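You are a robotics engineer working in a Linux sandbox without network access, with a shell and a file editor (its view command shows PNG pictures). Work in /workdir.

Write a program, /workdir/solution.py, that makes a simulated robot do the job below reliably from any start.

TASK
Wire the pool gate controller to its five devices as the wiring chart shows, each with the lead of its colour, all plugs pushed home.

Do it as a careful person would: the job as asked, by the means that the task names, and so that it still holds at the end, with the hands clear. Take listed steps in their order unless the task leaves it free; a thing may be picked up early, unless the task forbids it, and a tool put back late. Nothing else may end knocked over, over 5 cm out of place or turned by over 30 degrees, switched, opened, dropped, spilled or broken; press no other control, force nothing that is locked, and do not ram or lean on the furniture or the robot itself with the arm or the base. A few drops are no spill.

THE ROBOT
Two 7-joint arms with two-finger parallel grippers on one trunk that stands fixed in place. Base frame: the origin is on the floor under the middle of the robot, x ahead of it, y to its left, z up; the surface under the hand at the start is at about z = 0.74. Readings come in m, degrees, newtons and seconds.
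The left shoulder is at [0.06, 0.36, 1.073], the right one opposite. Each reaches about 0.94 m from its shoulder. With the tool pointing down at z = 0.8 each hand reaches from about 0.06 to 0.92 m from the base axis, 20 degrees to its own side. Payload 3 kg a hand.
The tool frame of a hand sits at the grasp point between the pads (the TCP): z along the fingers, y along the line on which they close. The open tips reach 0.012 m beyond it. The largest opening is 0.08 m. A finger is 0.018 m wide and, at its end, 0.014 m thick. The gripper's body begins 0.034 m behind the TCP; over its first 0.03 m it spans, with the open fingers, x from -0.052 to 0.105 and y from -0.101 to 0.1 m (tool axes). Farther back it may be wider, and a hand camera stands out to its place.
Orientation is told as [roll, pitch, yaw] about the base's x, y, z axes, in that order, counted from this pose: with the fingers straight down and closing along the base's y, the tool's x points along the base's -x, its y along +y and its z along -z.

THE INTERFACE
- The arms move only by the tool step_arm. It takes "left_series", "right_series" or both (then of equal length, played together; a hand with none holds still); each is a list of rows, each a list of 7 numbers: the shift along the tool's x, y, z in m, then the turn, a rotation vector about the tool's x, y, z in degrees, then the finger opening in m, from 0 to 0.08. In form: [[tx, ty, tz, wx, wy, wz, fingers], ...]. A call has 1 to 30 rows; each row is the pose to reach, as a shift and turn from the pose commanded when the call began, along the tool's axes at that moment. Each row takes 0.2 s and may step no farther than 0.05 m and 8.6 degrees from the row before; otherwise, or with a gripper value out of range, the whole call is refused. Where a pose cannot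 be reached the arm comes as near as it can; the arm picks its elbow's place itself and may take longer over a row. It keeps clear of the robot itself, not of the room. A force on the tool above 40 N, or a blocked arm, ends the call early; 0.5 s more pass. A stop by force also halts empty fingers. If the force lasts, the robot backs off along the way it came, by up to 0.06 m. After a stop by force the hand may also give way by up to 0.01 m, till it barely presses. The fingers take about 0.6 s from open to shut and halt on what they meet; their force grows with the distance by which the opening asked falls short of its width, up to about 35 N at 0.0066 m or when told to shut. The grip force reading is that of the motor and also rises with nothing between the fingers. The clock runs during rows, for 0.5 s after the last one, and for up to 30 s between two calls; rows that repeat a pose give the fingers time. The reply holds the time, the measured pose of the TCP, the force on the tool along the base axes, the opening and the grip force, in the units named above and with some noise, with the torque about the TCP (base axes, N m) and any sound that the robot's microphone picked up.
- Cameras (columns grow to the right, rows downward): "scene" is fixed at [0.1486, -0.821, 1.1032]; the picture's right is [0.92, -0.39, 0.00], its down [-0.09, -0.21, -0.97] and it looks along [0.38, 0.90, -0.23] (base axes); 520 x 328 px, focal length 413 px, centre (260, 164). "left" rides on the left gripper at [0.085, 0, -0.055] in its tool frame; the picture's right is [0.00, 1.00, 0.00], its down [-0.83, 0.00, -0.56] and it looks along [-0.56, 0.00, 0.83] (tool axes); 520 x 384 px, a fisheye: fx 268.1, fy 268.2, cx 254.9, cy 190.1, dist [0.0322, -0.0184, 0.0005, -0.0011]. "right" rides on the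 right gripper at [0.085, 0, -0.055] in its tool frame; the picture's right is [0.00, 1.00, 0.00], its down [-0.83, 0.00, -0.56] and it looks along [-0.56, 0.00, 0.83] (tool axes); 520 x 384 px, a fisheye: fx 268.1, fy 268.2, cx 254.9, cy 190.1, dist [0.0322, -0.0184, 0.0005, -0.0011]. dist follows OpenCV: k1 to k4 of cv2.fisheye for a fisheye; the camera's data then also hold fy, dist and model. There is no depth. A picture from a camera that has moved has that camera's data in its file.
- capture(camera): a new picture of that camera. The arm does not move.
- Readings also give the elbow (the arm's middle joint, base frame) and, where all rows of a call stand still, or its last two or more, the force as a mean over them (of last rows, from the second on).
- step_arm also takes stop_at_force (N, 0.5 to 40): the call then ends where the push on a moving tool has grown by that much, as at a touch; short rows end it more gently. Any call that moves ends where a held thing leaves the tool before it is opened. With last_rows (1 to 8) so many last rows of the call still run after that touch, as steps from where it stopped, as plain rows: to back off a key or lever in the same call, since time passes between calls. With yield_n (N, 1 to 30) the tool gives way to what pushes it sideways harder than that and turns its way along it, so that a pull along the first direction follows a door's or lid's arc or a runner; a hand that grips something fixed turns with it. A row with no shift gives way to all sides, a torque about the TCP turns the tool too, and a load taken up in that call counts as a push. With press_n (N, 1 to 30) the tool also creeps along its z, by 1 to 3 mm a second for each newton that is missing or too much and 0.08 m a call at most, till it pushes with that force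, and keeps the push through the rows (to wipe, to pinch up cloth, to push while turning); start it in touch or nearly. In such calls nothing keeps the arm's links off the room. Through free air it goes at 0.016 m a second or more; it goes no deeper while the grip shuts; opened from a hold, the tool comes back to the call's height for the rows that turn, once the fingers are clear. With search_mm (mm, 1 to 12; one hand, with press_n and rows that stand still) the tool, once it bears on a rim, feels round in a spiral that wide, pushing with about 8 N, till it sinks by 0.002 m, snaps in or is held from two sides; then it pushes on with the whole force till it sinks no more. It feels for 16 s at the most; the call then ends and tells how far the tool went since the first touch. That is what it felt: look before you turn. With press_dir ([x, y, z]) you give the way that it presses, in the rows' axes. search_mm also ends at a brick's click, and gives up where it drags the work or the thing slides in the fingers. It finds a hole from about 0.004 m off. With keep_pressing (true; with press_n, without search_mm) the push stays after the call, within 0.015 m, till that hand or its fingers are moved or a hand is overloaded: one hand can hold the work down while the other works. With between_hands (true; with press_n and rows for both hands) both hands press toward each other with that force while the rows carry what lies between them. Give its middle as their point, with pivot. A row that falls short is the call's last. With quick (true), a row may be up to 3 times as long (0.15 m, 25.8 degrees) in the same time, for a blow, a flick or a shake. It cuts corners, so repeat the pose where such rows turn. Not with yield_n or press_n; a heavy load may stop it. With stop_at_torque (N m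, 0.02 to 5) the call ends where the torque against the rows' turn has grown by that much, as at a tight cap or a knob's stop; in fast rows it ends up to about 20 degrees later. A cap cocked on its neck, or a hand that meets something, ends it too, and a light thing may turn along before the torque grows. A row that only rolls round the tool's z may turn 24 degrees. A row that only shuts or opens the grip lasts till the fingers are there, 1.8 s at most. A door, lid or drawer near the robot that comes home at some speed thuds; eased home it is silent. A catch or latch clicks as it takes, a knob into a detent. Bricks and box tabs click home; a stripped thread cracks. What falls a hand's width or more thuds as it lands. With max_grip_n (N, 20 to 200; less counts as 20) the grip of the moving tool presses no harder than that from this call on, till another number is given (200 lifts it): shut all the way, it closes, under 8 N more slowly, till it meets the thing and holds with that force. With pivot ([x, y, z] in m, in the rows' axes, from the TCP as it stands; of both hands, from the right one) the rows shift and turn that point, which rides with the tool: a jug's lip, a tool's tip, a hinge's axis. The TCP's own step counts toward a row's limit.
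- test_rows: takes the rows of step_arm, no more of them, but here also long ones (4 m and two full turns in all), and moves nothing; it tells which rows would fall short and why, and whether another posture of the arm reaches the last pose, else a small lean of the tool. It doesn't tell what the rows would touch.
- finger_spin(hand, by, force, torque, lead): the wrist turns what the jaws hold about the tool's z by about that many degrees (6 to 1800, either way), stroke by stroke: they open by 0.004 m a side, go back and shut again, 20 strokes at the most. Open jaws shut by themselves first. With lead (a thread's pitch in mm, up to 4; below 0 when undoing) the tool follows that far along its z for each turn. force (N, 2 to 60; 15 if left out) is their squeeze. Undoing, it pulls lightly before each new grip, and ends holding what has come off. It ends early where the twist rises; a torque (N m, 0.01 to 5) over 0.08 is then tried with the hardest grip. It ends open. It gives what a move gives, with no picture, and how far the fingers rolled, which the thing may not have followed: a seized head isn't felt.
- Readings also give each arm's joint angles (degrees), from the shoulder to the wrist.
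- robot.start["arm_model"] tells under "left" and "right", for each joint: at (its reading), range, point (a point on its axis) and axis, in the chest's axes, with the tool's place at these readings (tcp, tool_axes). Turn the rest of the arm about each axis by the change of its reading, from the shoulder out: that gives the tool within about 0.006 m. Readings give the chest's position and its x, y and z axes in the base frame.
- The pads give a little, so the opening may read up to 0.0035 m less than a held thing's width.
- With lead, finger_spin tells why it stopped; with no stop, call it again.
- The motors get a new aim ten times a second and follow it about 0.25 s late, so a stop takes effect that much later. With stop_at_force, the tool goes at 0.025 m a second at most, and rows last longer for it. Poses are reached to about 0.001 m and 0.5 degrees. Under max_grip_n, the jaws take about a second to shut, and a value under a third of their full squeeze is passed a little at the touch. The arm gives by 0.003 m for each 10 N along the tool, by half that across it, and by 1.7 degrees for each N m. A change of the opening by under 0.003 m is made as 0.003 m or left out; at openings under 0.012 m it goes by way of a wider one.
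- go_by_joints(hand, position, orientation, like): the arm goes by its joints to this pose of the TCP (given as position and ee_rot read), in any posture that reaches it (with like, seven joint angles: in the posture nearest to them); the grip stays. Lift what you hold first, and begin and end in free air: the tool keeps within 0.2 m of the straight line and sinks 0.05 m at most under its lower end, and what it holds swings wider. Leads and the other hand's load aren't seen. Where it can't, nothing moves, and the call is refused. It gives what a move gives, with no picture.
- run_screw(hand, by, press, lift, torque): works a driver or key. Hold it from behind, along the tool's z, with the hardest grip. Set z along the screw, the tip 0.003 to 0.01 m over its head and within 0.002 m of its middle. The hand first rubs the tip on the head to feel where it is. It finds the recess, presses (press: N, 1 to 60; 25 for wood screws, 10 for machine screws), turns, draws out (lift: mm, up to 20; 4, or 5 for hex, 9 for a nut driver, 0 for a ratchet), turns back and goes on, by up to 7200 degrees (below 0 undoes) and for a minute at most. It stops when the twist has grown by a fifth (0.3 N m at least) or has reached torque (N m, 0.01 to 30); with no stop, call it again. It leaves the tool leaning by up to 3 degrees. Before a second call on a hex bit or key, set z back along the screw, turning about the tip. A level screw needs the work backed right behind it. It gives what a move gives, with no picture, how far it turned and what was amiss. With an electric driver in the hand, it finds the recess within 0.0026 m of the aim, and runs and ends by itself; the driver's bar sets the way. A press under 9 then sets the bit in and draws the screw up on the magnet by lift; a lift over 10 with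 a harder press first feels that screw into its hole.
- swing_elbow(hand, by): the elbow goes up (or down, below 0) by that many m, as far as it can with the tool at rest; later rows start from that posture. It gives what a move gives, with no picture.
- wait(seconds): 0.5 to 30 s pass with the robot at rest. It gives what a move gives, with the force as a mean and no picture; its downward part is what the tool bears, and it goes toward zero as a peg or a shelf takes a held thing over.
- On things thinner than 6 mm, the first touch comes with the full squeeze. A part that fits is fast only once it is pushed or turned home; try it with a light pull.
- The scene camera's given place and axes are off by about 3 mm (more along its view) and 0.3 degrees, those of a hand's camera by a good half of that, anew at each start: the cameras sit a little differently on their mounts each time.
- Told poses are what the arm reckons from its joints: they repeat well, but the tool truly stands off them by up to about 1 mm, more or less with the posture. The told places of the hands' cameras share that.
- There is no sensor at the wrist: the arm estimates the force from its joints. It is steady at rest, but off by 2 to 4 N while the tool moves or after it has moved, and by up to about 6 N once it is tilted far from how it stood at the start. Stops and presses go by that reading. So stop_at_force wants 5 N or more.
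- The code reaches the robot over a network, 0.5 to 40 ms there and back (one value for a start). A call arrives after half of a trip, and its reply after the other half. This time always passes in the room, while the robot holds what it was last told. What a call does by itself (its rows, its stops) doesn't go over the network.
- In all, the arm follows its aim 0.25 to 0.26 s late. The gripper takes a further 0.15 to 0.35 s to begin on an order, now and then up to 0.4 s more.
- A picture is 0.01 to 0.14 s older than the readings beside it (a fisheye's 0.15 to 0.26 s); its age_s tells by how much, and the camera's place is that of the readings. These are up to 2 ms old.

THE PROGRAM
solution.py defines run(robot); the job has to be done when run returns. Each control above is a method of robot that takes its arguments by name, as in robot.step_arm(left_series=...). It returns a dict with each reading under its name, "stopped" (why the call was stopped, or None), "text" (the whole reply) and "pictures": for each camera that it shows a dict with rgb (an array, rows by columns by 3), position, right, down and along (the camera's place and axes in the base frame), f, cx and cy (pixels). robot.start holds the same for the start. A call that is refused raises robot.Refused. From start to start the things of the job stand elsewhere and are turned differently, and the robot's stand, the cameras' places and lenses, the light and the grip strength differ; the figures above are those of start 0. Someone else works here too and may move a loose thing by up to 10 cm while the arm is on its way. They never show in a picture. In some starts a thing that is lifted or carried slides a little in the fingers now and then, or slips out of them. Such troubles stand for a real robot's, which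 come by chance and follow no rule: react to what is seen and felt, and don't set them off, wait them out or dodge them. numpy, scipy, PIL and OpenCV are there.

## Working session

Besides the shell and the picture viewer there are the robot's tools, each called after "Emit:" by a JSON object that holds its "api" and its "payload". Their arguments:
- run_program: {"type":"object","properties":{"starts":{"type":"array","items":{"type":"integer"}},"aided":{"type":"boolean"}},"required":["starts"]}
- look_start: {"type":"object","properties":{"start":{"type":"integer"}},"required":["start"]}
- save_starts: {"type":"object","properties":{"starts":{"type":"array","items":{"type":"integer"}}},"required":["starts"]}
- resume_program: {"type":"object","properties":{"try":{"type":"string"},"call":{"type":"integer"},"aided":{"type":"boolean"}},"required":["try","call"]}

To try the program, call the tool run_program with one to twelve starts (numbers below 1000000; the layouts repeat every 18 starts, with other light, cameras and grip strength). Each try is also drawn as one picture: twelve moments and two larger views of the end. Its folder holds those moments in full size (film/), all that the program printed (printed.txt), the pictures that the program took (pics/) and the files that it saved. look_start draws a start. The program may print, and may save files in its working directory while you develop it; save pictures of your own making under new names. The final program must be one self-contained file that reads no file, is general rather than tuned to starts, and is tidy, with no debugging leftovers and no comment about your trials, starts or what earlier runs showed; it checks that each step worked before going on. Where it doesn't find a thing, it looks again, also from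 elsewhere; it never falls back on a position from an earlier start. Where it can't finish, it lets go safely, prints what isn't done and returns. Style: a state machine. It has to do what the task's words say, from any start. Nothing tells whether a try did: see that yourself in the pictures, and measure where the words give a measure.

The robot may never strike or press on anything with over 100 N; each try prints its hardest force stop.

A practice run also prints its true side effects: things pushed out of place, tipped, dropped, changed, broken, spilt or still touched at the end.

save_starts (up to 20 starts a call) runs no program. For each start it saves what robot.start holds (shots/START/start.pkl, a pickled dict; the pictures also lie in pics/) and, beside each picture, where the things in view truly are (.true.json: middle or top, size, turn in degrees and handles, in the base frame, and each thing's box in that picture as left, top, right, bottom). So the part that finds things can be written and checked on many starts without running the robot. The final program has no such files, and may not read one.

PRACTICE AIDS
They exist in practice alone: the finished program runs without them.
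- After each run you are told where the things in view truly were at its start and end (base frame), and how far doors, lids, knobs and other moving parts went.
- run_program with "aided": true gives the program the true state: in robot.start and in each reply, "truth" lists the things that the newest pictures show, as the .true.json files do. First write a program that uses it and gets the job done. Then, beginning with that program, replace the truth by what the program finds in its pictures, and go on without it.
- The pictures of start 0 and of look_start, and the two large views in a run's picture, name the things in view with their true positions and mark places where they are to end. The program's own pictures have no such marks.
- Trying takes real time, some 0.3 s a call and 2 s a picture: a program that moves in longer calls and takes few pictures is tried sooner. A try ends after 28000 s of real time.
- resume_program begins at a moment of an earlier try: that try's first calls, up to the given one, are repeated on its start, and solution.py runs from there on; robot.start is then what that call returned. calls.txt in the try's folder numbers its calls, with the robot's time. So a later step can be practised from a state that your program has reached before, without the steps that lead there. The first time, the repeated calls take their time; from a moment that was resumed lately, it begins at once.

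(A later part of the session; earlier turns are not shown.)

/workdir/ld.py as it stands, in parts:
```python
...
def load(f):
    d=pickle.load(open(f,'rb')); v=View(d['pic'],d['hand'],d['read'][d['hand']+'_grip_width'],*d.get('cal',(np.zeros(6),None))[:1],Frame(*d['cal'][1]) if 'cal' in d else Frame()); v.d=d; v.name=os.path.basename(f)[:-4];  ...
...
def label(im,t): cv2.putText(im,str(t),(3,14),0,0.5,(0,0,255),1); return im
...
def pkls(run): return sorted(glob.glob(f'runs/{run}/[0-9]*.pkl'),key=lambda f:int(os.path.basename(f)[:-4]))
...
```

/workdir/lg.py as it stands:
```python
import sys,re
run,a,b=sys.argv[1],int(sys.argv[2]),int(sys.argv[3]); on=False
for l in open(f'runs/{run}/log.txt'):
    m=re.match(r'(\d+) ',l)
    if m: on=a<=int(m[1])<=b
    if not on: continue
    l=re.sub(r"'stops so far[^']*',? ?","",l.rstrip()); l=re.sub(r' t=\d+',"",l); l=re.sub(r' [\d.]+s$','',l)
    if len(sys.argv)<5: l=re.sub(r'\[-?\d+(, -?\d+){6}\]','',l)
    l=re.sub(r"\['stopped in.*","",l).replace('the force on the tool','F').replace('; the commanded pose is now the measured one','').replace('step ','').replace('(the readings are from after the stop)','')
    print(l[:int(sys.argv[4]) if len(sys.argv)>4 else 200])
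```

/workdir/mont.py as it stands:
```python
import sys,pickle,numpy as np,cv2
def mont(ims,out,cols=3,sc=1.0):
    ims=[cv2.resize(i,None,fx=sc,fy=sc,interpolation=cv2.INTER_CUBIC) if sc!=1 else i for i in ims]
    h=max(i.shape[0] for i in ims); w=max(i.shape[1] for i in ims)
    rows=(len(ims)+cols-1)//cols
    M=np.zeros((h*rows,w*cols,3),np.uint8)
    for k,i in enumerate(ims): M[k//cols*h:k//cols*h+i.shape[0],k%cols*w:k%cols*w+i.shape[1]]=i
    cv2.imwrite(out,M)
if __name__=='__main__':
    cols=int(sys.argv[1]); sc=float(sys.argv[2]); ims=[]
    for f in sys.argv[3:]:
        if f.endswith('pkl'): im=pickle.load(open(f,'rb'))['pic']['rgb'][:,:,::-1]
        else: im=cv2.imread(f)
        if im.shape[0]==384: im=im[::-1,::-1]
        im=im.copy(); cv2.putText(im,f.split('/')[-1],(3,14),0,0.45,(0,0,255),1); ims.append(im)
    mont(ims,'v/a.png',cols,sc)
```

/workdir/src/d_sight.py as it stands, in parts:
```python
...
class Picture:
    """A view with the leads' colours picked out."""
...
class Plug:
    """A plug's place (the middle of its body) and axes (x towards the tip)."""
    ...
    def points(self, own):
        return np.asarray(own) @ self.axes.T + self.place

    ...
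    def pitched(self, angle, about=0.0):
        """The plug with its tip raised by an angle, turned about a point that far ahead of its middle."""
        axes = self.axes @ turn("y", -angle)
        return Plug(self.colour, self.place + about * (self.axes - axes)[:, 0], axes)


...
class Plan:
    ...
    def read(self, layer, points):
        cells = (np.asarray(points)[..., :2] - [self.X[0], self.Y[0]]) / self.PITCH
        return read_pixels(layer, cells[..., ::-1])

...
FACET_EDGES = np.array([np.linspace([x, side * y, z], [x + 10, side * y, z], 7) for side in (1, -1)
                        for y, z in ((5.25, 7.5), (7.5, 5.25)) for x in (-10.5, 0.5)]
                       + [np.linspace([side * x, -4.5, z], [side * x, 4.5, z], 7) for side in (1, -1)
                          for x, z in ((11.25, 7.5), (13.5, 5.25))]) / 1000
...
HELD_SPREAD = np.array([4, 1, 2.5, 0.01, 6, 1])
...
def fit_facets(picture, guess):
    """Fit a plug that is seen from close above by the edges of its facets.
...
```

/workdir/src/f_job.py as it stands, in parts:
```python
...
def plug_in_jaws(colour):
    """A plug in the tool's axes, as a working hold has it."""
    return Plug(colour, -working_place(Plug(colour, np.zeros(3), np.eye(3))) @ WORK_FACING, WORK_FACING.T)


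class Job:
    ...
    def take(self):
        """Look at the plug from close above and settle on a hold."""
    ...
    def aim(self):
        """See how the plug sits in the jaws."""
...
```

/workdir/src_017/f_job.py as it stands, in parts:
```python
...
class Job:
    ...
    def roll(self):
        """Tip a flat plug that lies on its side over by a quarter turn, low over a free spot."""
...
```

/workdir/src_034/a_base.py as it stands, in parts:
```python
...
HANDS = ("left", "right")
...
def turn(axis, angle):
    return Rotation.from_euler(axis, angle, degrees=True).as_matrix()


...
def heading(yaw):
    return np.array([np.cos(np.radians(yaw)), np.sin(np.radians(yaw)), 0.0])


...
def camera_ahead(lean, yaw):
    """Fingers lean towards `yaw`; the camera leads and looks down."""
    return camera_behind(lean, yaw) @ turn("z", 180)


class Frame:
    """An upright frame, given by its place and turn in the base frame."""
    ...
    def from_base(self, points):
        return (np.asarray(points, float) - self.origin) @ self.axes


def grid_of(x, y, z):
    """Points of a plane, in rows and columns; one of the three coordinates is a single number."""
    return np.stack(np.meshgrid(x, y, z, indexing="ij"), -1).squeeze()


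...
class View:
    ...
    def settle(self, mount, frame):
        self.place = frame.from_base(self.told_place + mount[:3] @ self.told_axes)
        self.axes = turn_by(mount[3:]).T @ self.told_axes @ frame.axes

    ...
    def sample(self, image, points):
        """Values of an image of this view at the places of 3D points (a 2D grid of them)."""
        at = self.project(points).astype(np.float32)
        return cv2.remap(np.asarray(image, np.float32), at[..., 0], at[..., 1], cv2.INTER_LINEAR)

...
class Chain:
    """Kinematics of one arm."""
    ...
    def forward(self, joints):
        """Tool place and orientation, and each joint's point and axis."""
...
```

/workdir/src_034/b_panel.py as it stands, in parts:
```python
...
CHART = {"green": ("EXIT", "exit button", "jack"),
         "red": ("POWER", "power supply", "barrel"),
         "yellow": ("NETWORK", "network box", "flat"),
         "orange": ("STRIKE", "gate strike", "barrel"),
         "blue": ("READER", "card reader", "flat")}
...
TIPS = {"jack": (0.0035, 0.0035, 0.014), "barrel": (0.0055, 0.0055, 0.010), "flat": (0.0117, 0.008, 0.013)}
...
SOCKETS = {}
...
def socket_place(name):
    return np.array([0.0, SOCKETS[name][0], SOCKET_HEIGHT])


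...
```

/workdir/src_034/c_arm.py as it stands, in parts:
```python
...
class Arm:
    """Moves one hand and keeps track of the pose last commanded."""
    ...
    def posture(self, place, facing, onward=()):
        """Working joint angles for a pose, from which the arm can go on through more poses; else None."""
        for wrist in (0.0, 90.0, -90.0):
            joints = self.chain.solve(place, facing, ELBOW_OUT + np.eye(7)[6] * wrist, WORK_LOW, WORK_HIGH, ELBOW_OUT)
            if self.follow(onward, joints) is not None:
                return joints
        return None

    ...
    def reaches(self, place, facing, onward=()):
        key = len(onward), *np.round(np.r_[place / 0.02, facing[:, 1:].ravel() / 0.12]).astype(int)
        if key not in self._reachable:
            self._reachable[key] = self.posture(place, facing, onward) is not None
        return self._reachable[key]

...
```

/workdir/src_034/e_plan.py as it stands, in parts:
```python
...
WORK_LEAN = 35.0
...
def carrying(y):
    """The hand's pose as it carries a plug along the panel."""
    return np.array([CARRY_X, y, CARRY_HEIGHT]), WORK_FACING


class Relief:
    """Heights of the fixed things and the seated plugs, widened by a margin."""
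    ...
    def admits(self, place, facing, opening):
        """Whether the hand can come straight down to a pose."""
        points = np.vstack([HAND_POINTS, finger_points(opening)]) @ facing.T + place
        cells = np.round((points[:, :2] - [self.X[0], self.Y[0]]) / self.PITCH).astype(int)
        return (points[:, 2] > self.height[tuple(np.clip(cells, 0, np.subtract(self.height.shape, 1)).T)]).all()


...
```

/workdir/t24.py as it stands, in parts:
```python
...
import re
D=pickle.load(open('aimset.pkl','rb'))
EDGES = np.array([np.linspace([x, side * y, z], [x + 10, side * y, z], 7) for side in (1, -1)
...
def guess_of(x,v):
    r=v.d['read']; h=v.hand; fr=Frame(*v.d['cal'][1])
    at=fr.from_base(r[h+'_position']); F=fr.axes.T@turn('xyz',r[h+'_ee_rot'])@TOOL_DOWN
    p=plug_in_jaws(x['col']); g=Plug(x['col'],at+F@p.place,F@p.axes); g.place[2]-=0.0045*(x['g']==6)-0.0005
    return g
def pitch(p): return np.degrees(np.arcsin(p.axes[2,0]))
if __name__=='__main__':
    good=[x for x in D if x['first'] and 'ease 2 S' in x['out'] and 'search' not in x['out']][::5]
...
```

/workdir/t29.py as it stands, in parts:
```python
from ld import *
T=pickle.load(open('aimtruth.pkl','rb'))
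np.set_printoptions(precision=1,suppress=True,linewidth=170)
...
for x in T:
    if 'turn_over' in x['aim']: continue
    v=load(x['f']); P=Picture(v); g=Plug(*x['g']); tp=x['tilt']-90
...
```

View /workdir/v/a.png

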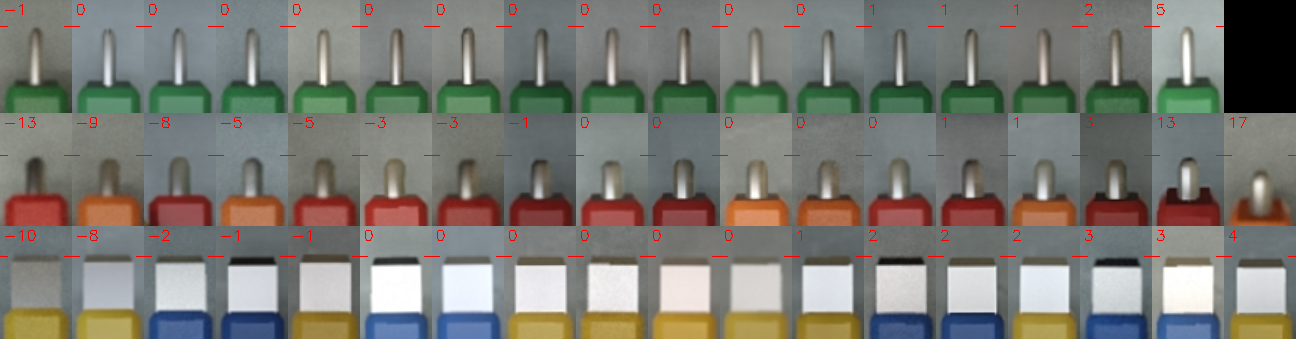

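```bash
cd /workdir; cat > t30.py <<'E'
from ld import *
import re
G=[]
for d in sorted(glob.glob('runs/035_*')):
    for l in open(d+'/story.txt'):
        w=l.split()
        if len(w)>2 and w[1]=='gap' and w[-1]!='None':
            name=' '.join(w[2:-1]); f=f'{d}/{int(w[0]):03d}.pkl'; dd=pickle.load(open(f,'rb')); fr=Frame(*dd['cal'][1]); col=SOCKETS[name][1]
            ts=[t for t in dd['truth'] if t['name']==col+' plug']; t=min(ts,key=lambda t:np.linalg.norm(fr.from_base(t['centre'])-socket_place(name)))
            face=round((fr.origin[0]-0.004)/0.05)*0.05+0.004
            G.append(dict(f=f,name=name,kind=CHART[col][2],gap=float(w[-1]),x=round((t['centre'][0]-face)*1000),tilt=t['tilt']-90,z=round(t['centre'][2]*1000)-790,dy=(fr.from_base(t['centre'])[1]-SOCKETS[name][0])*1000,cal=(fr.origin[0]-face)*1000))
pickle.dump(G,open('gaptruth.pkl','wb'))
np.set_printoptions(precision=1,suppress=True,linewidth=170)
for kind in TIPS:
    for x in sorted({g['x'] for g in G if g['kind']==kind})[::-1]:
        a=[g['gap'] for g in G if g['kind']==kind and g['x']==x]; print(kind,x,len(a),np.percentile(a,[0,10,50,90,100]))
print({g['f'][14:16]:round(g['cal'],2) for g in G})
for g in G:
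    if g['f'].startswith('runs/035_start63') and g['name']=='gate strike': print(g)
E
python t30.py; grep -n "gate" runs/035_start63/story.txt | cut -c1-120
```

```text
jack -11 47 [-0.6 -0.2  0.2  0.7  0.9]
jack -12 4 [1.5 1.5 1.5 1.7 1.8]
jack -16 2 [4.6 4.6 4.8 4.9 4.9]
barrel -13 58 [-1.  -0.4  0.2  0.6  1. ]
barrel -14 33 [-0.7  0.   0.4  1.4  1.8]
barrel -15 3 [1.  1.  1.  1.1 1.1]
barrel -17 2 [3.3 3.3 3.4 3.5 3.5]
barrel -18 2 [5.8 5.8 5.8 5.8 5.8]
flat -11 21 [-0.5 -0.3  0.2  0.5  0.7]
flat -12 77 [-0.6 -0.2  0.4  1.1  2.3]
flat -13 2 [2.2 2.2 2.4 2.5 2.5]
flat -15 2 [3.9 3.9 4.  4.1 4.1]
flat -17 2 [6.2 6.2 6.2 6.3 6.3]
flat -18 2 [7.1 7.1 7.2 7.3 7.3]
{'37': np.float64(1.48), '54': np.float64(-0.42), '58': np.float64(0.82), '60': np.float64(0.26), '61': np.float64(0.21), '63': np.float64(0.11), '69': np.float64(0.12), '81': np.float64(1.3)}
{'f': 'runs/035_start63/193.pkl', 'name': 'gate strike', 'kind': 'barrel', 'gap': 0.3, 'x': -13, 'tilt': 0, 'z': 0, 'dy': np.float64(-0.19281431978473984), 'cal': np.float64(0.11392065303095222)}
{'f': 'runs/035_start63/592.pkl', 'name': 'gate strike', 'kind': 'barrel', 'gap': 1.0, 'x': -15, 'tilt': 0, 'z': 0, 'dy': np.float64(0.8088068303473972), 'cal': np.float64(0.11392065303095222)}
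{'f': 'runs/035_start63/697.pkl', 'name': 'gate strike', 'kind': 'barrel', 'gap': 1.0, 'x': -15, 'tilt': 0, 'z': 0, 'dy': np.float64(0.8088068303473972), 'cal': np.float64(0.11392065303095222)}
{'f': 'runs/035_start63/854.pkl', 'name': 'gate strike', 'kind': 'barrel', 'gap': 1.1, 'x': -15, 'tilt': -2, 'z': 1, 'dy': np.float64(-0.19119284100338474), 'cal': np.float64(0.11392065303095222)}
10:110 #3 move r orange->gate strike at[-99, -122] y-91 reach8 hy73 l15 g6 o35 c1.6 
20:170 #5 plug in r orange->gate strike at[-204, -123] y-105 reach8 hy-105 l35 g6 o28 c0.4 
25:193     gap gate strike 0.3
95:592     gap gate strike 1.0
121:697     gap gate strike 1.0
154:854     gap gate strike 1.1
```

```bash
cd /workdir; python - <<'E'
import pickle,numpy as np,collections,glob
G=pickle.load(open('gaptruth.pkl','rb'))
np.set_printoptions(precision=1,suppress=True,linewidth=170)
by=collections.defaultdict(list)
for g in G: by[g['f'][14:16],g['name']].append(g)
for k,v in by.items():
    a=[g['gap'] for g in v]
    if max(a)-min(a)>0.45 or max(a)>0.95: print(k,v[0]['kind'],' '.join(f"{g['gap']}({g['x']},t{g['tilt']},y{g['dy']:.0f})" for g in v))
# unaided: first vs last
d=[]
for r in glob.glob('runs/03[34]_*'):
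    s=collections.defaultdict(list)
    for l in open(r+'/story.txt'):
        w=l.split()
        if len(w)>2 and w[1]=='gap': s[' '.join(w[2:-1])].append(w[-1])
    for n,v in s.items():
        if len(v)==2 and 'None' not in v: d.append((float(v[0]),float(v[1])))
d=np.array(d); print(len(d),'first',np.percentile(d[:,0],[0,2,10,50,90,98,100]),'last',np.percentile(d[:,1],[0,2,10,50,90,98,100]),'diff',np.percentile(d[:,1]-d[:,0],[0,2,10,50,90,95,98,100]))
E
```

```text
('37', 'NETWORK') flat 1.1(-12,t-1,y1) 0.7(-12,t-1,y-0)
('54', 'network box') flat 7.3(-18,t-2,y1) 7.1(-18,t-2,y1) 0.2(-12,t-1,y0) 0.6(-12,t0,y1)
('54', 'gate strike') barrel 0.6(-14,t-3,y0) 1.0(-14,t0,y1)
('54', 'power supply') barrel 5.8(-18,t4,y1) 5.8(-18,t4,y1) 1.4(-14,t4,y0) 1.3(-14,t2,y0)
('58', 'NETWORK') flat -0.5(-11,t0,y-1) 0.1(-12,t0,y-1)
('58', 'READER') flat 0.7(-11,t0,y0) 1.0(-12,t2,y0)
('58', 'gate strike') barrel 0.3(-13,t0,y-1) 1.3(-14,t0,y1)
('60', 'exit button') jack 4.9(-16,t1,y-1) 4.6(-16,t1,y-1) 0.5(-11,t0,y-1) 0.5(-11,t0,y-0) 0.4(-11,t0,y-0)
('60', 'card reader') flat 0.9(-12,t0,y-1) 2.3(-12,t2,y-0) 2.1(-12,t2,y-0) 1.0(-12,t-2,y-1) 1.0(-12,t-2,y-1)
('60', 'STRIKE') barrel 3.3(-17,t-2,y-1) 3.5(-17,t-2,y-1) 0.7(-14,t-2,y-0) 0.4(-14,t-1,y-0) 0.8(-14,t-1,y-0)
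('60', 'NETWORK') flat 1.1(-12,t0,y-1) 1.0(-12,t0,y-1) 1.3(-12,t0,y-1)
('60', 'POWER') barrel 0.9(-13,t-1,y-1) 0.7(-13,t0,y-1) 1.0(-13,t0,y-1)
('60', 'power supply') barrel 1.5(-14,t-1,y-2) 1.4(-14,t-1,y-2) 1.8(-14,t0,y-2)
('61', 'exit button') jack 0.2(-11,t0,y0) 1.5(-12,t1,y0) 1.5(-12,t1,y0) 0.1(-11,t0,y0) 0.0(-11,t0,y0)
('61', 'EXIT') jack 0.0(-11,t0,y0) 1.5(-12,t1,y0) 1.8(-12,t1,y0) 0.2(-11,t0,y0) 0.2(-11,t0,y0)
('63', 'gate strike') barrel 0.3(-13,t0,y-0) 1.0(-15,t0,y1) 1.0(-15,t0,y1) 1.1(-15,t-2,y-0)
('63', 'STRIKE') barrel -0.7(-14,t-2,y-0) -0.3(-14,t0,y1) 0.3(-14,t0,y1) 0.2(-14,t0,y1) -1.0(-13,t-1,y-0) -0.3(-13,t0,y-0)
('63', 'NETWORK') flat 0.9(-12,t0,y-0) 2.5(-13,t0,y2) 2.2(-13,t0,y2) 1.0(-12,t-2,y-0) 0.9(-12,t-2,y-0) 0.9(-12,t-1,y-0) 1.0(-12,t-1,y-0) 0.8(-12,t0,y-0)
('69', 'NETWORK') flat 0.8(-12,t1,y1) 1.1(-12,t0,y1)
('81', 'exit button') jack 0.2(-11,t0,y-1) 0.6(-11,t0,y-1) 0.8(-11,t0,y-1) 0.4(-11,t0,y-1)
('81', 'gate strike') barrel 0.5(-13,t-1,y-1) 1.3(-14,t0,y1) 1.6(-14,t0,y-0) 1.4(-14,t0,y-0) 0.4(-13,t-2,y-1) 0.4(-13,t-2,y-1)
('81', 'STRIKE') barrel 0.1(-14,t-3,y-1) 0.4(-14,t-1,y-0) 0.6(-14,t-1,y-0) 0.4(-14,t0,y-0)
('81', 'network box') flat 0.2(-11,t0,y-1) 4.1(-15,t1,y2) 3.9(-15,t1,y2) 0.5(-11,t-1,y-0) 0.2(-11,t-1,y-0) 0.4(-11,t-1,y-0)
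('81', 'NETWORK') flat 6.2(-17,t0,y-1) 6.3(-17,t0,y-1) 0.5(-11,t0,y-1) 1.4(-12,t3,y-0) 1.7(-12,t2,y-0) 1.4(-12,t2,y-0) 0.5(-12,t1,y-1) 0.4(-12,t1,y-1)
129 first [-1.1 -0.7 -0.3  0.2  0.7  1.1  1.3] last [-1.1 -0.6 -0.3  0.2  0.8  1.1  1.9] diff [-0.5 -0.3 -0.2  0.1  0.4  0.5  0.6  0.8]
```

```bash
cd /workdir; cat > t31.py <<'E'
from ld import *
import ld
from multiprocessing import Pool
from t24 import guess_of
T=pickle.load(open('aimtruth.pkl','rb')); DD=pickle.load(open('aimset.pkl','rb'))
BASE=FACET_EDGES.copy()
def edges(kind,mode):
    w,h,L=np.array(TIPS[kind])*1000; rows=[]
    if kind=='flat':
        if 'e' in mode: rows+=[np.linspace([13.5+L-0.7,-4,4],[13.5+L-0.7,4,4],7),np.linspace([13.5+L,-4,-3.3],[13.5+L,4,-3.3],7)]
    else:
        if 'f' in mode: rows+=[np.linspace([13.5,s*(w/2+1.0),-5.25],[13.5,s*5.25,-5.25],7) for s in (1,-1)]
        if 'e' in mode: rows+=[np.linspace([13.5+L-0.7,-w/5,0],[13.5+L-0.7,w/5,0],7)]
    return np.concatenate([BASE,np.reshape(rows,(-1,7,3))/1000])
def one(a):
    f,g,mode=a; v=load(f); P=Picture(v); g=Plug(*g); ld.FACET_EDGES=edges(CHART[g.colour][2],mode)
    return np.array([(s,p.pitch,*((p.place-g.place)*1000)) for p,s in (fit_facets(P,g.pitched(a-g.pitch,-0.008)) for a in range(-24,37,12))])
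S=[(x['f'],x['g'],x['tilt']-90) for x in T if 'turn_over' not in x['aim']]
UP_=['027_start37/444','027_start37/451','027_start45/479','033_start57/649','033_start63/918','033_start63/925','033_start63/1178','033_start63/1185','034_start69/781','034_start69/788','034_start81/729','034_start81/736']
for x in DD:
    if x['f'][5:-4] in UP_: g=guess_of(x,load(x['f'])); S.append((x['f'],(g.colour,g.place,g.axes),25))
if __name__=='__main__':
    np.set_printoptions(precision=1,suppress=True,linewidth=170)
    for mode in sys.argv[1:]:
        with Pool(2) as pool: R=pool.map(one,[(f,g,mode) for f,g,_ in S])
        pickle.dump(R,open(f'pr_{mode}.pkl','wb'))
        for pen in (0.0002,0.001):
          for kind in TIPS:
            a=np.array([(t,r[np.argmax(r[:,0]-pen*r[:,1]**2),1]) for (f,g,t),r in zip(S,R) if CHART[g[0]][2]==kind])
            lv=np.abs(a[:,0])<5; print(mode,pen,kind,'level err',np.percentile(a[lv,1]-a[lv,0],[0,10,50,90,100]),'| ',' '.join(f'{t:.0f}:{e:.0f}' for t,e in sorted(map(tuple,a[~lv]))))
E
OMP_NUM_THREADS=1 python t31.py x f e fe
```

```text
x 0.0002 jack level err [-11.2  -6.8  -1.5   3.2  11.4] |  5:3
x 0.0002 barrel level err [-13.   -7.   -2.7  -0.1   8.4] |  -13:-5 -9:-6 -8:-14 -5:-11 -5:-6 13:-5 17:18 25:16 25:17 25:23 25:25 25:25 25:27 25:28
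x 0.0002 flat level err [-8.9 -6.7 -2.5  0.  19.9] |  -10:-4 -8:-12 25:14 25:19 25:19 25:20 25:29
x 0.001 jack level err [-6.7 -3.4 -1.5 -0.2  0.2] |  5:3
x 0.001 barrel level err [-7.  -6.1 -2.5 -0.1  8.4] |  -13:-5 -9:-6 -8:-14 -5:-11 -5:-6 13:-5 17:18 25:10 25:12 25:16 25:17 25:19 25:23 25:28
x 0.001 flat level err [-8.6 -6.  -2.5 -0.5 13.4] |  -10:-4 -8:-12 25:14 25:18 25:19 25:19 25:20
f 0.0002 jack level err [-2.7 -2.3 -1.4 -1.  -0.4] |  5:4
f 0.0002 barrel level err [-9.5 -4.8 -1.6 -0.5 -0.1] |  -13:-12 -9:1 -8:-8 -5:-6 -5:5 13:-6 17:18 25:16 25:17 25:18 25:27 25:27 25:28 25:30
f 0.0002 flat level err [-8.9 -6.7 -2.5  0.  19.9] |  -10:-4 -8:-12 25:14 25:19 25:19 25:20 25:29
f 0.001 jack level err [-2.7 -2.3 -1.4 -1.  -0.4] |  5:4
f 0.001 barrel level err [-9.5 -4.8 -1.6 -0.5 -0.1] |  -13:-1 -9:1 -8:-8 -5:-6 -5:5 13:-6 17:18 25:11 25:12 25:15 25:16 25:16 25:17 25:18
f 0.001 flat level err [-8.6 -6.  -2.5 -0.5 13.4] |  -10:-4 -8:-12 25:14 25:18 25:19 25:19 25:20
e 0.0002 jack level err [-1.  -0.7 -0.1  0.6  1. ] |  5:-5
e 0.0002 barrel level err [-4.3 -3.4 -2.3 -1.1  1.3] |  -13:-14 -9:-12 -8:-8 -5:-8 -5:-5 13:3 17:27 25:10 25:12 25:15 25:17 25:24 25:26 25:30
e 0.0002 flat level err [-15.2 -12.5  -9.9  -8.2  -5.6] |  -10:-4 -8:-13 25:17 25:18 25:18 25:21 25:24
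e 0.001 jack level err [-1.  -0.7 -0.1  0.6  1. ] |  5:-5
e 0.001 barrel level err [-4.3 -3.4 -2.3 -1.1  1.3] |  -13:1 -9:5 -8:-8 -5:-8 -5:-5 13:3 17:17 25:9 25:9 25:10 25:11 25:12 25:15 25:17
e 0.001 flat level err [-14.9 -11.8  -9.9  -8.1  -5.6] |  -10:-4 -8:-13 25:-11 25:-11 25:12 25:18 25:18
fe 0.0002 jack level err [-3.9 -2.7 -1.6 -1.1 -1. ] |  5:-8
fe 0.0002 barrel level err [-9.5 -2.5 -1.4 -0.4  0.1] |  -13:-10 -9:-10 -8:-8 -5:-7 -5:-6 13:11 17:28 25:18 25:24 25:27 25:29 25:30 25:34 25:36
fe 0.0002 flat level err [-15.2 -12.5  -9.9  -8.2  -5.6] |  -10:-4 -8:-13 25:17 25:18 25:18 25:21 25:24
fe 0.001 jack level err [-3.9 -2.7 -1.6 -1.1 -1. ] |  5:-8
fe 0.001 barrel level err [-2.8 -2.2 -1.4 -0.3  0.1] |  -13:-1 -9:-10 -8:-8 -5:-7 -5:-6 13:11 17:-13 25:12 25:16 25:16 25:17 25:18 25:24 25:27
fe 0.001 flat level err [-14.9 -11.8  -9.9  -8.1  -5.6] |  -10:-4 -8:-13 25:-11 25:-11 25:12 25:18 25:18
```

```bash
cd /workdir; cat > t32.py <<'E'
from t31 import *
np.set_printoptions(precision=2,suppress=True,linewidth=170)
HELD_SPREAD[4]=0.01; out=[]; ims=[]
for f,g,t in S:
    if CHART[g[0]][2]!='flat': continue
    v=load(f); P=Picture(v); g=Plug(*g); p,s=fit_facets(P,g.pitched(t-g.pitch,-0.008))
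    xs=np.arange(0.021,0.032,0.00005); im=v.sample(v.rgb,p.points(grid_of(xs,np.linspace(-0.003,0.003,9),0.004))).mean(1)
    st=np.linalg.norm(np.roll(im,4,0)-np.roll(im,-4,0),axis=1); st[:6]=st[-6:]=0
    pk=[k for k in range(6,len(xs)-6) if st[k]==st[max(k-10,0):k+11].max() and st[k]>5]
    s=p.points([0.0265,0,0.004]); own=(v.place-s)@p.axes
    out.append((t,np.degrees(np.arctan2(own[0],own[2])),[f'{xs[k]*1000:.1f}({st[k]:.0f})' for k in pk]))
    if abs(t)>4 or len(ims)<3: ims.append(label(cv2.resize(bgr(v.rgb[170:270,220:290]),None,fx=2,fy=2,interpolation=cv2.INTER_CUBIC),t))
for o in sorted(out)[::2]+sorted(out)[-5:]+sorted(out)[:2]: print(o[0],f'{o[1]:.0f}',*o[2],end=' ; ')
mont(ims,'v/a.png',10)
E
python t32.py
```

```text
-10 -10 24.5(34) 26.2(20) ; -2 -3 24.8(116) 26.5(34) ; -1 2 24.6(164) 26.5(65) ; 0 0 24.5(78) 26.3(14) ; 0 1 24.4(123) 26.2(18) ; 0 1 24.2(263) 26.1(98) ; 0 1 24.4(123) 26.5(28) ; 0 1 24.5(224) 26.4(46) ; 0 2 24.5(134) 26.7(17) ; 0 2 24.5(146) 26.4(30) ; 0 2 24.7(144) 26.5(41) ; 0 3 25.1(121) 27.1(31) ; 0 4 24.3(131) 26.5(26) ; 1 3 24.6(171) 26.6(36) ; 1 5 24.8(109) 26.6(55) ; 2 3 24.4(135) 26.6(38) ; 2 4 24.6(200) 26.4(77) ; 2 4 24.6(115) 26.4(32) ; 3 5 24.4(157) 26.5(76) ; 25 27 21.8(35) ; 25 29 24.7(14) 28.9(39) ; 25 29 25.1(8) 28.8(12) 30.0(28) ; 25 27 21.8(35) ; 25 28 24.7(68) 28.0(41) ; 25 29 24.7(14) 28.9(39) ; 25 29 25.0(7) 28.5(7) 29.7(28) ; 25 29 25.1(8) 28.8(12) 30.0(28) ; -10 -10 24.5(34) 26.2(20) ; -8 -6 24.7(92) 26.5(31) ; 
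```

View /workdir/v/a.png

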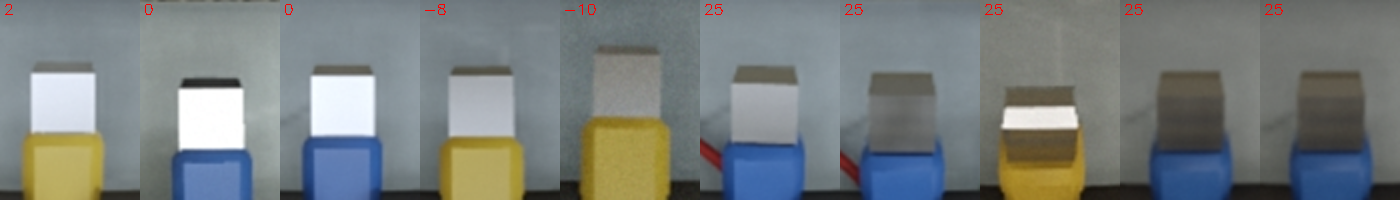

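```bash
cd /workdir; python - <<'E'
s=open('t31.py').read()
s=s.replace("""        if 'e' in mode: rows+=[np.linspace([13.5+L-0.7,-4,4],[13.5+L-0.7,4,4],7),np.linspace([13.5+L,-4,-3.3],[13.5+L,4,-3.3],7)]
""","""        for m,x,z in (('a',24.5,4),('b',26.45,2.5),('c',26.45,-2.5)):
            if m in mode: rows+=[np.linspace([x,-3.5,z],[x,3.5,z],7)]
""").replace("for pen in (0.0002,0.001):","for pen in (0.0002,):")
open('t31.py','w').write(s)
E
OMP_NUM_THREADS=1 python t31.py fea feab feabc | grep flat
```

```text
fea 0.0002 flat level err [-4.7 -3.5 -1.5  7.3 20. ] |  -10:-11 -8:-9 25:14 25:16 25:17 25:20 25:27
feab 0.0002 flat level err [-3.9 -2.6 -1.   4.8 19.5] |  -10:-11 -8:-9 25:14 25:20 25:20 25:29 25:39
feabc 0.0002 flat level err [-10.   -2.6  -1.6  -0.5   0.7] |  -10:-4 -8:-7 25:11 25:19 25:26 25:27 25:43
```

```bash
cd /workdir; cat > t33.py <<'E'
from t31 import *
R=pickle.load(open(f'pr_{sys.argv[1]}.pkl','rb'))
for (f,g,t),r in zip(S,R):
    b=r[np.argmax(r[:,0]-0.0002*r[:,1]**2)]
    if abs(b[1]+1.4-t)>4 and t!=25 or t==25 and len(sys.argv)>2: print(f[14:-4],g[0][:3],t,' '.join(f'{x[1]:.0f}:{x[0]-r[:,0].max():.2f}' for x in r))
E
python t33.py feab 1;echo; python t33.py feabc
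```

```text
37/469 gre 5 -19:-0.74 -8:0.00 4:-0.16 4:-0.15 18:-0.43 23:-1.53
37/995 ora 0 -20:-0.42 -10:0.00 -0:-0.05 14:-0.52 21:-0.51 34:-0.57
54/1207 blu 3 -18:-1.14 0:-0.50 0:-0.31 15:0.00 18:-0.21 5:-0.96
60/319 ora 17 -23:-0.18 -13:-0.39 -13:-0.68 17:-0.43 28:0.00 27:-0.07
60/845 red -13 -20:-0.70 -10:0.00 -1:-0.03 -1:-0.18 23:-0.76 30:-0.86
69/272 yel -1 -12:-0.32 4:-0.10 5:0.00 6:-0.07 12:-0.47 34:-0.87
69/474 blu 0 -24:-0.84 -2:-0.37 -2:-0.29 19:0.00 21:-0.16 22:-0.39
81/361 blu 0 -16:-0.89 -6:-0.18 4:0.00 1:-0.10 9:-0.32 22:-1.53
81/429 yel 1 -20:-0.99 -1:-0.27 2:-0.14 8:0.00 10:-0.53 18:-0.99
37/444 blu 25 -24:-0.65 -11:-0.73 14:-0.38 14:0.00 14:-0.07 22:-0.54
37/451 blu 25 -13:-0.72 -5:-0.40 10:-0.11 13:-0.13 20:0.00 26:-0.11
45/479 yel 25 -29:-0.84 -23:-0.94 9:-1.20 19:-0.72 25:-0.48 39:0.00
57/649 red 25 -24:-1.00 -13:-1.49 5:-0.77 18:-0.04 18:0.00 37:-1.58
63/918 red 25 -21:-1.09 -7:-0.89 8:-0.91 15:-0.64 27:0.00 28:-0.14
63/925 red 25 -22:-0.59 -19:-0.88 10:-0.83 16:-0.33 30:0.00 33:-0.09
63/1178 red 25 -20:-1.59 -6:-1.67 -6:-0.78 16:-0.37 28:-0.14 36:0.00
63/1185 red 25 -20:-1.43 -7:-1.42 9:-1.21 17:-0.56 30:-0.11 34:0.00
69/781 red 25 -21:-2.02 -9:-1.15 -10:-1.12 11:-0.65 24:0.00 27:-0.16
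69/788 red 25 -25:-1.39 -14:-1.43 -4:-1.36 12:-0.64 29:-0.04 29:0.00
81/729 blu 25 -26:-0.71 -7:-0.62 5:-0.50 20:-0.06 20:0.00 30:-0.06
81/736 blu 25 -22:-0.63 -17:-0.79 5:-0.54 17:-0.13 20:-0.10 29:0.00

37/228 yel 2 -21:-0.40 -9:-0.05 -8:0.00 1:-0.07 17:-0.68 36:-0.89
37/469 gre 5 -19:-0.74 -8:0.00 4:-0.16 4:-0.15 18:-0.43 23:-1.53
37/995 ora 0 -20:-0.42 -10:0.00 -0:-0.05 14:-0.52 21:-0.51 34:-0.57
54/259 yel -10 -14:-0.21 -11:-0.21 -4:0.00 -2:-0.22 29:-0.49 29:-0.51
60/319 ora 17 -23:-0.18 -13:-0.39 -13:-0.68 17:-0.43 28:0.00 27:-0.07
60/845 red -13 -20:-0.70 -10:0.00 -1:-0.03 -1:-0.18 23:-0.76 30:-0.86
```

```bash
cd /workdir; python - <<'E'
s=open('t31.py').read()
s=s.replace("""    return np.concatenate([BASE,""","""    B=BASE.copy()
    if 'j' in mode and kind=='flat': B[9,:,2]=0.004
    return np.concatenate([B,""")
open('t31.py','w').write(s)
E
OMP_NUM_THREADS=1 python t31.py feabj feabcj | grep flat; python t33.py feabj | grep -e blu -e yel;echo; python t33.py feabcj | grep -e blu -e yel
```

```text
feabj 0.0002 flat level err [-6.9 -3.3 -1.7 -0.1 10.6] |  -10:-11 -8:-9 25:14 25:16 25:19 25:19 25:20
feabcj 0.0002 flat level err [-22.9  -2.7  -1.4  -0.4   0.8] |  -10:-3 -8:-7 25:-5 25:-0 25:11 25:20 25:26
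54/1207 blu 3 -29:-0.63 -2:-0.09 -4:0.00 14:-0.07 18:-0.10 4:-0.64
81/361 blu 0 -16:-0.64 -6:0.00 -3:-0.07 6:-0.19 16:-0.55 21:-1.15
81/429 yel 1 -24:-0.39 -3:-0.16 2:-0.04 12:0.00 8:-0.23 40:-1.02

54/259 yel -10 -12:-0.19 -11:-0.20 -3:0.00 -3:-0.16 29:-0.50 29:-0.51
69/474 blu 0 -23:0.00 -2:-0.20 -2:-0.14 -2:-0.25 -1:-0.66 26:-1.33
81/395 blu 0 -19:-0.16 -10:0.00 -1:-0.06 -1:-0.05 18:-0.90 35:-2.18
```

```bash
cd /workdir; python lg.py 035_start54 634 646 330; grep -l "no way to the plug's tip" runs/*/story.txt; grep -c "aim.*turn_over" runs/03*/story.txt | awk -F: '{s+=$2} END {print s}'
```

```text
634 capture left
  aim [ -1.3  -0.4   1.3 -15.3] turn_over
635 left [0.4883, 0.2643, 0.8354] [0.2, 34.9, -179.9] F [1.0, 1.9, -1.2] w 0.014 [-65, 29, 67, 150, -132, 29, -61]  []
636 left [0.4878, 0.1096, 0.8347] [0.1, 34.9, -180.0] F [1.2, 2.9, 0.4] w 0.014 [-39, 38, 67, 142, -116, 46, -61]  []
637 left [0.413, 0.1098, 0.9198] [-0.3, 35.2, 119.9] F [0.0, 1.5, -0.7] w 0.0142 [-57, 21, 74, 144, -130, -7, -98]  []
638 go_b right [0.4793, -0.1525, 0.921] [34.5, 39.3, -9.9] F [2.3, -1.0, 1.2] w 0.0602 [-69, 63, 80, 134, -18, 54, 51]  []
639 go_b right [0.4808, -0.0067, 0.9024] [19.9, 88.1, -39.8] F [2.4, -1.6, -2.7] w 0.0602 [-48, 84, 71, 121, 10, 50, 65] stopped (right hand): the arm was blocked (hand on something outside) ['the right wrist leant on something, up to 21 N', 'stopped (right hand): the arm was blocked (hand on something outside)']
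! turn_over no way to the plug's tip
640 left [0.413, 0.1101, 0.9196] [-0.3, 35.2, 120.0] F [-0.2, 1.7, -0.5] w 0.014 [-57, 21, 74, 145, -130, -7, -98]  []
641 left [0.4139, 0.1101, 0.7732] [-0.3, 35.1, 119.9] F [0.6, 3.2, -0.7] w 0.014 [-44, 53, 54, 140, -149, 15, -101]  []
642 left [0.4136, 0.1104, 0.7641] [-0.3, 35.2, 120.0] F [1.2, 2.8, 1.3] w 0.014 [-44, 55, 53, 140, -150, 16, -101]  []
643 left [0.4136, 0.1104, 0.764] [-0.3, 35.1, 120.0] F [1.1, 2.5, 0.4] w 0.0262 [-44, 55, 53, 140, -150, 16, -101]  []
644 left [0.4134, 0.1104, 0.8034] [-0.3, 35.1, 120.0] F [1.3, 2.7, -1.2] w 0.026 [-46, 48, 58, 142, -144, 13, -102]  []
645 go_b right [0.4789, -0.1532, 0.9217] [34.3, 39.3, -9.5] F [3.6, 1.7, -1.8] w 0.0602 [-68, 64, 80, 134, -18, 55, 51]  []
646 go_b right [0.4778, -0.3004, 0.9409] [0.0, 9.8, 0.1] F [1.7, 1.2, -0.4] w 0.0602 [-88, 41, 97, 141, -43, 65, 40]  []
runs/035_start54/story.txt
17
```

```bash
cd /workdir; grep -h -o "the \(left\|right\) [a-z ]*leant[^']*" runs/0[23]*/log.txt | sort | uniq -c; grep -c "leant" runs/0[23]*/log.txt | grep -v ":0"; cat > t34.py <<'E'
from ld import *
import re
np.set_printoptions(precision=0,suppress=True,linewidth=170)
for d in sorted(glob.glob('runs/03[345]_*')+glob.glob('runs/027_*')):
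    L=open(d+'/log.txt').read().split('\n'); st=None
    for i,l in enumerate(L):
        if l.startswith('  aim') and 'turn_over' in l:
            n=int(L[i-1].split()[0]); dd=pickle.load(open(f'{d}/{n:03d}.pkl','rb')); fr=Frame(*dd['cal'][1]); helper='right' if dd['hand']=='left' else 'left'
            start=pickle.load(open('shots/0/start.pkl','rb')); ch=Chain(start,helper,fr)
            for k in L[i+1:i+12]:
                m=re.match(r'(\d+) t=\d+ go_b (left|right) \[([-\d., ]+)\] \[([-\d., ]+)\] F \[[-\d., ]+\] w [\d.]+ (\[[-\d, ]+\])(.*)',k)
                if m and m[2]==helper and abs(eval(m[4])[1])>80:
                    q=np.array(eval(m[5]),float); at,F,pts,ax=ch.forward(q)
                    print(d[5:8],d[14:],m[1],helper[0],f'face{fr.origin[0]:.2f}',fr.from_base(eval(m[3]))*1000,'fk',at*1000,'j6',pts[5]*1000,'j7',pts[6]*1000,q,'BLOCK'*('block' in m[6])); break
E
python t34.py
```

```text
      1 the left forearm leant on something, up to 25 N
      1 the left forearm leant on something, up to 28 N
      1 the left forearm leant on something, up to 30 N
      1 the left forearm leant on something, up to 7 N
      1 the left wrist leant on something, up to 140 N
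      3 the left wrist leant on something, up to 22 N
      1 the left wrist leant on something, up to 26 N
      1 the left wrist leant on something, up to 49 N
      2 the right wrist leant on something, up to 11 N
      1 the right wrist leant on something, up to 19 N
      1 the right wrist leant on something, up to 21 N
runs/021_start23/log.txt:4
runs/022_start23/log.txt:6
runs/035_start54/log.txt:4
027 40 415 l face0.70 [-121.   56.  166.] fk [-118.   55.  167.] j6 [-87. 274. 204.] j7 [-69. 142. 168.] [-43.  83.  69. 100.  13.  66.  66.] 
027 42 329 r face0.65 [-120.  -58.  171.] fk [-121.  -58.  167.] j6 [ -88. -277.  205.] j7 [ -71. -144.  170.] [-30.  88.  73. 102.  11.  50.  69.] 
027 42 423 l face0.65 [-122.   57.  166.] fk [-122.   58.  166.] j6 [-84. 275. 214.] j7 [-72. 145. 168.] [-63.  73.  65. 113.  13.  77.  61.] 
027 45 656 r face0.75 [-122. -237.  171.] fk [-116. -243.  172.] j6 [ -87. -463.  212.] j7 [ -68. -330.  175.] [-49.  81.  66.  88.  12.  84.  67.] 
027 47 410 l face0.81 [-119.  120.  171.] fk [-120.  116.  169.] j6 [-87. 337. 201.] j7 [-70. 203. 171.] [-41.  88.  68.  67.   8.  96.  71.] 
027 53 364 l face0.65 [-122.   -1.  166.] fk [-120.   -0.  164.] j6 [-87. 219. 205.] j7 [-71.  87. 165.] [-48.  81.  69. 112.  14.  60.  64.] 
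027 53 379 l face0.65 [-121.   -0.  167.] fk [-120.   -0.  164.] j6 [-87. 219. 205.] j7 [-71.  87. 165.] [-48.  81.  69. 112.  14.  60.  64.] 
033 52 392 l face0.75 [-122.  116.  172.] fk [-122.  116.  173.] j6 [-88. 335. 211.] j7 [-71. 202. 175.] [-47.  82.  67.  88.  11.  83.  67.] 
033 63 1441 r face0.75 [-121.  -57.  176.] fk [-118.  -57.  173.] j6 [ -89. -277.  208.] j7 [ -69. -144.  177.] [-32.  88.  72.  84.   9.  69.  72.] 
033 63 1456 r face0.75 [-122.  -55.  176.] fk [-118.  -57.  173.] j6 [ -89. -277.  208.] j7 [ -69. -144.  177.] [-32.  88.  72.  84.   9.  69.  72.] 
033 63 1502 r face0.75 [-121.  -59.  171.] fk [-122.  -57.  175.] j6 [ -89. -277.  208.] j7 [ -71. -143.  177.] [-32.  88.  72.  84.   9.  70.  71.] 
034 58 421 l face0.70 [-120.  119.  171.] fk [-120.  123.  170.] j6 [-88. 342. 208.] j7 [-70. 210. 172.] [-51.  82.  69. 102.  10.  72.  67.] 
034 60 803 r face0.65 [-121. -237.  171.] fk [-129. -233.  172.] j6 [ -89. -450.  213.] j7 [ -77. -318.  173.] [-52.  79.  69. 114.  13.  64.  64.] 
034 62 1075 r face0.71 [-123.  -59.  171.] fk [-122.  -59.  173.] j6 [ -88. -278.  210.] j7 [ -71. -145.  175.] [-50.  83.  70. 102.   9.  71.  68.] 
034 68 205 r face0.61 [-122.  -57.  170.] fk [-115.  -59.  175.] j6 [ -83. -277.  219.] j7 [ -67. -146.  176.] [-54.  78.  70. 123.  16.  55.  62.] 
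034 81 981 l face0.76 [-121.  118.  167.] fk [-123.  118.  166.] j6 [-90. 337. 204.] j7 [-73. 205. 167.] [-47.  82.  66.  88.  12.  83.  67.] 
035 54 639 r face0.60 [-123.  -56.  162.] fk [-124.  -56.  164.] j6 [ -88. -274.  206.] j7 [ -73. -142.  167.] [-48.  84.  71. 121.  10.  50.  65.] BLOCK
035 54 767 r face0.60 [-124.  -55.  165.] fk [-124.  -55.  165.] j6 [ -88. -274.  206.] j7 [ -73. -141.  167.] [-48.  84.  71. 121.  11.  50.  65.] BLOCK
035 54 907 r face0.60 [-123.  -57.  164.] fk [-124.  -56.  164.] j6 [ -88. -274.  206.] j7 [ -73. -142.  167.] [-48.  84.  71. 121.  10.  50.  65.] BLOCK
035 54 1149 r face0.60 [-123.  -56.  165.] fk [-124.  -55.  165.] j6 [ -88. -274.  206.] j7 [ -73. -141.  167.] [-48.  84.  71. 121.  11.  50.  65.] BLOCK
035 60 518 r face0.65 [-123.  -57.  172.] fk [-120.  -56.  180.] j6 [ -87. -276.  213.] j7 [ -70. -143.  181.] [-30.  88.  74. 102.  12.  50.  69.] 
035 60 696 l face0.65 [-122.   58.  165.] fk [-122.   57.  166.] j6 [-85. 274. 214.] j7 [-72. 144. 168.] [-63.  73.  65. 113.  13.  77.  60.] 
035 60 711 l face0.65 [-122.  119.  169.] fk [-120.  117.  167.] j6 [-82. 332. 219.] j7 [-70. 204. 169.] [-65.  68.  61. 110.  16.  85.  57.] 
```

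```bash
cd /workdir; cat > t35.py <<'E'
from ld import *
class R: pass
R.start=pickle.load(open('shots/0/start.pkl','rb'))
frames=sorted({(round(f[0]-0.004,2)//0.05*0.05+0.004 if 0 else round((f[0]-0.004)/0.05)*0.05+0.004,round(f[1]/0.05)*0.05) for f in (pickle.load(open(pkls(os.path.basename(d))[-1],'rb'))['cal'][1] for d in glob.glob('runs/03[345]_*')+glob.glob('runs/027_*'))})
print([(round(a,2),round(b,2)) for a,b in frames])
rel=Relief(SOCKETS); held=plug_in_jaws('blue'); tip=held.points([0.0275,0,0])
for x,z,yw in [(-0.19,0.18,60),(-0.19,0.18,70),(-0.19,0.18,80),(-0.16,0.18,80),(-0.19,0.22,60),(-0.19,0.2,70)]:
    out=[]
    for fx,fy in frames:
        arms={h:Arm(R,h) for h in HANDS}
        for a in arms.values(): a.settle(np.zeros(6),Frame(fx,fy,0.74,0))
        s=''
        for h,o in (HANDS,HANDS[::-1]):
            arm,helper=arms[h],arms[o]
            for y in np.arange(-0.24,0.25,0.12):
                yaw=-yw*arm.side; offer=np.array([x,y,z]),camera_ahead(WORK_LEAN,yaw); take=offer[0]+offer[1]@tip,camera_ahead(89,yaw+180); ready=take[0]+0.07*heading(yaw),take[1]
                s+='c' if not rel.admits(*ready,0.034) else 'a' if not arm.reaches(*offer,[carrying(y)]) else 'h' if helper.posture(*ready,[take,(take[0],take[1]@turn('z',90*helper.side))]) is None else '+'
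            s+='/'
        out.append(s[:-1])
    print(x,z,yw,*out)
E
python t35.py
```

```text
[(0.6, 0.0), (0.6, 0.05), (0.65, -0.05), (0.65, 0.05), (0.65, 0.15), (0.7, -0.05), (0.7, 0.0), (0.7, 0.15), (0.75, 0.0), (0.75, 0.05), (0.75, 0.15), (0.8, 0.1)]
-0.19 0.18 60 +cccc/cc+++ +cccc/cc+++ +cccc/cc+++ +cccc/cc+++ +cccc/cc++a +cccc/cc+++ +cccc/cc+++ +cccc/cc++a +cccc/cc+++ +cccc/cc++a +cccc/cc++a +cccc/cc++a
-0.19 0.18 70 ++++a/a++++ ++++a/a++++ +++++/a++++ ++++a/+++++ +++aa/++++a +++++/a++++ ++++a/a++++ +++aa/++++a ++++a/a++++ ++++a/++++a +++aa/++++a +++aa/++++a
-0.19 0.18 80 +++ha/ah+++ +++ha/ah+++ ++++a/aa+++ +++aa/a++++ ++haa/++++a ++++a/aa+++ ++++a/a++++ ++aaa/++++a +++aa/aa+++ +++aa/a+++a ++aaa/a+++a ++aaa/a+++a
-0.16 0.18 80 +++ha/ah+++ +++aa/a++++ ++++a/aa+++ +++aa/a++++ ++aaa/++++a ++++a/aa+++ +++aa/aa+++ ++aaa/++++a +++aa/aa+++ +++aa/aa++a ++aaa/a+++a +aaaa/aa++a
-0.19 0.22 60 ++++a/a++++ +++aa/a++++ +++++/+++++ +++++/+++++ ++++a/++++a +++++/+++++ +++++/+++++ ++++a/++++a +++++/+++++ +++++/++++a ++++a/++++a ++++a/++++a
-0.19 0.2 70 ++++a/a++++ ++++a/a++++ +++++/a++++ ++++a/+++++ +++aa/++++a +++++/a++++ ++++a/a++++ +++aa/++++a ++++a/a++++ ++++a/++++a +++aa/++++a +++aa/++++a
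```

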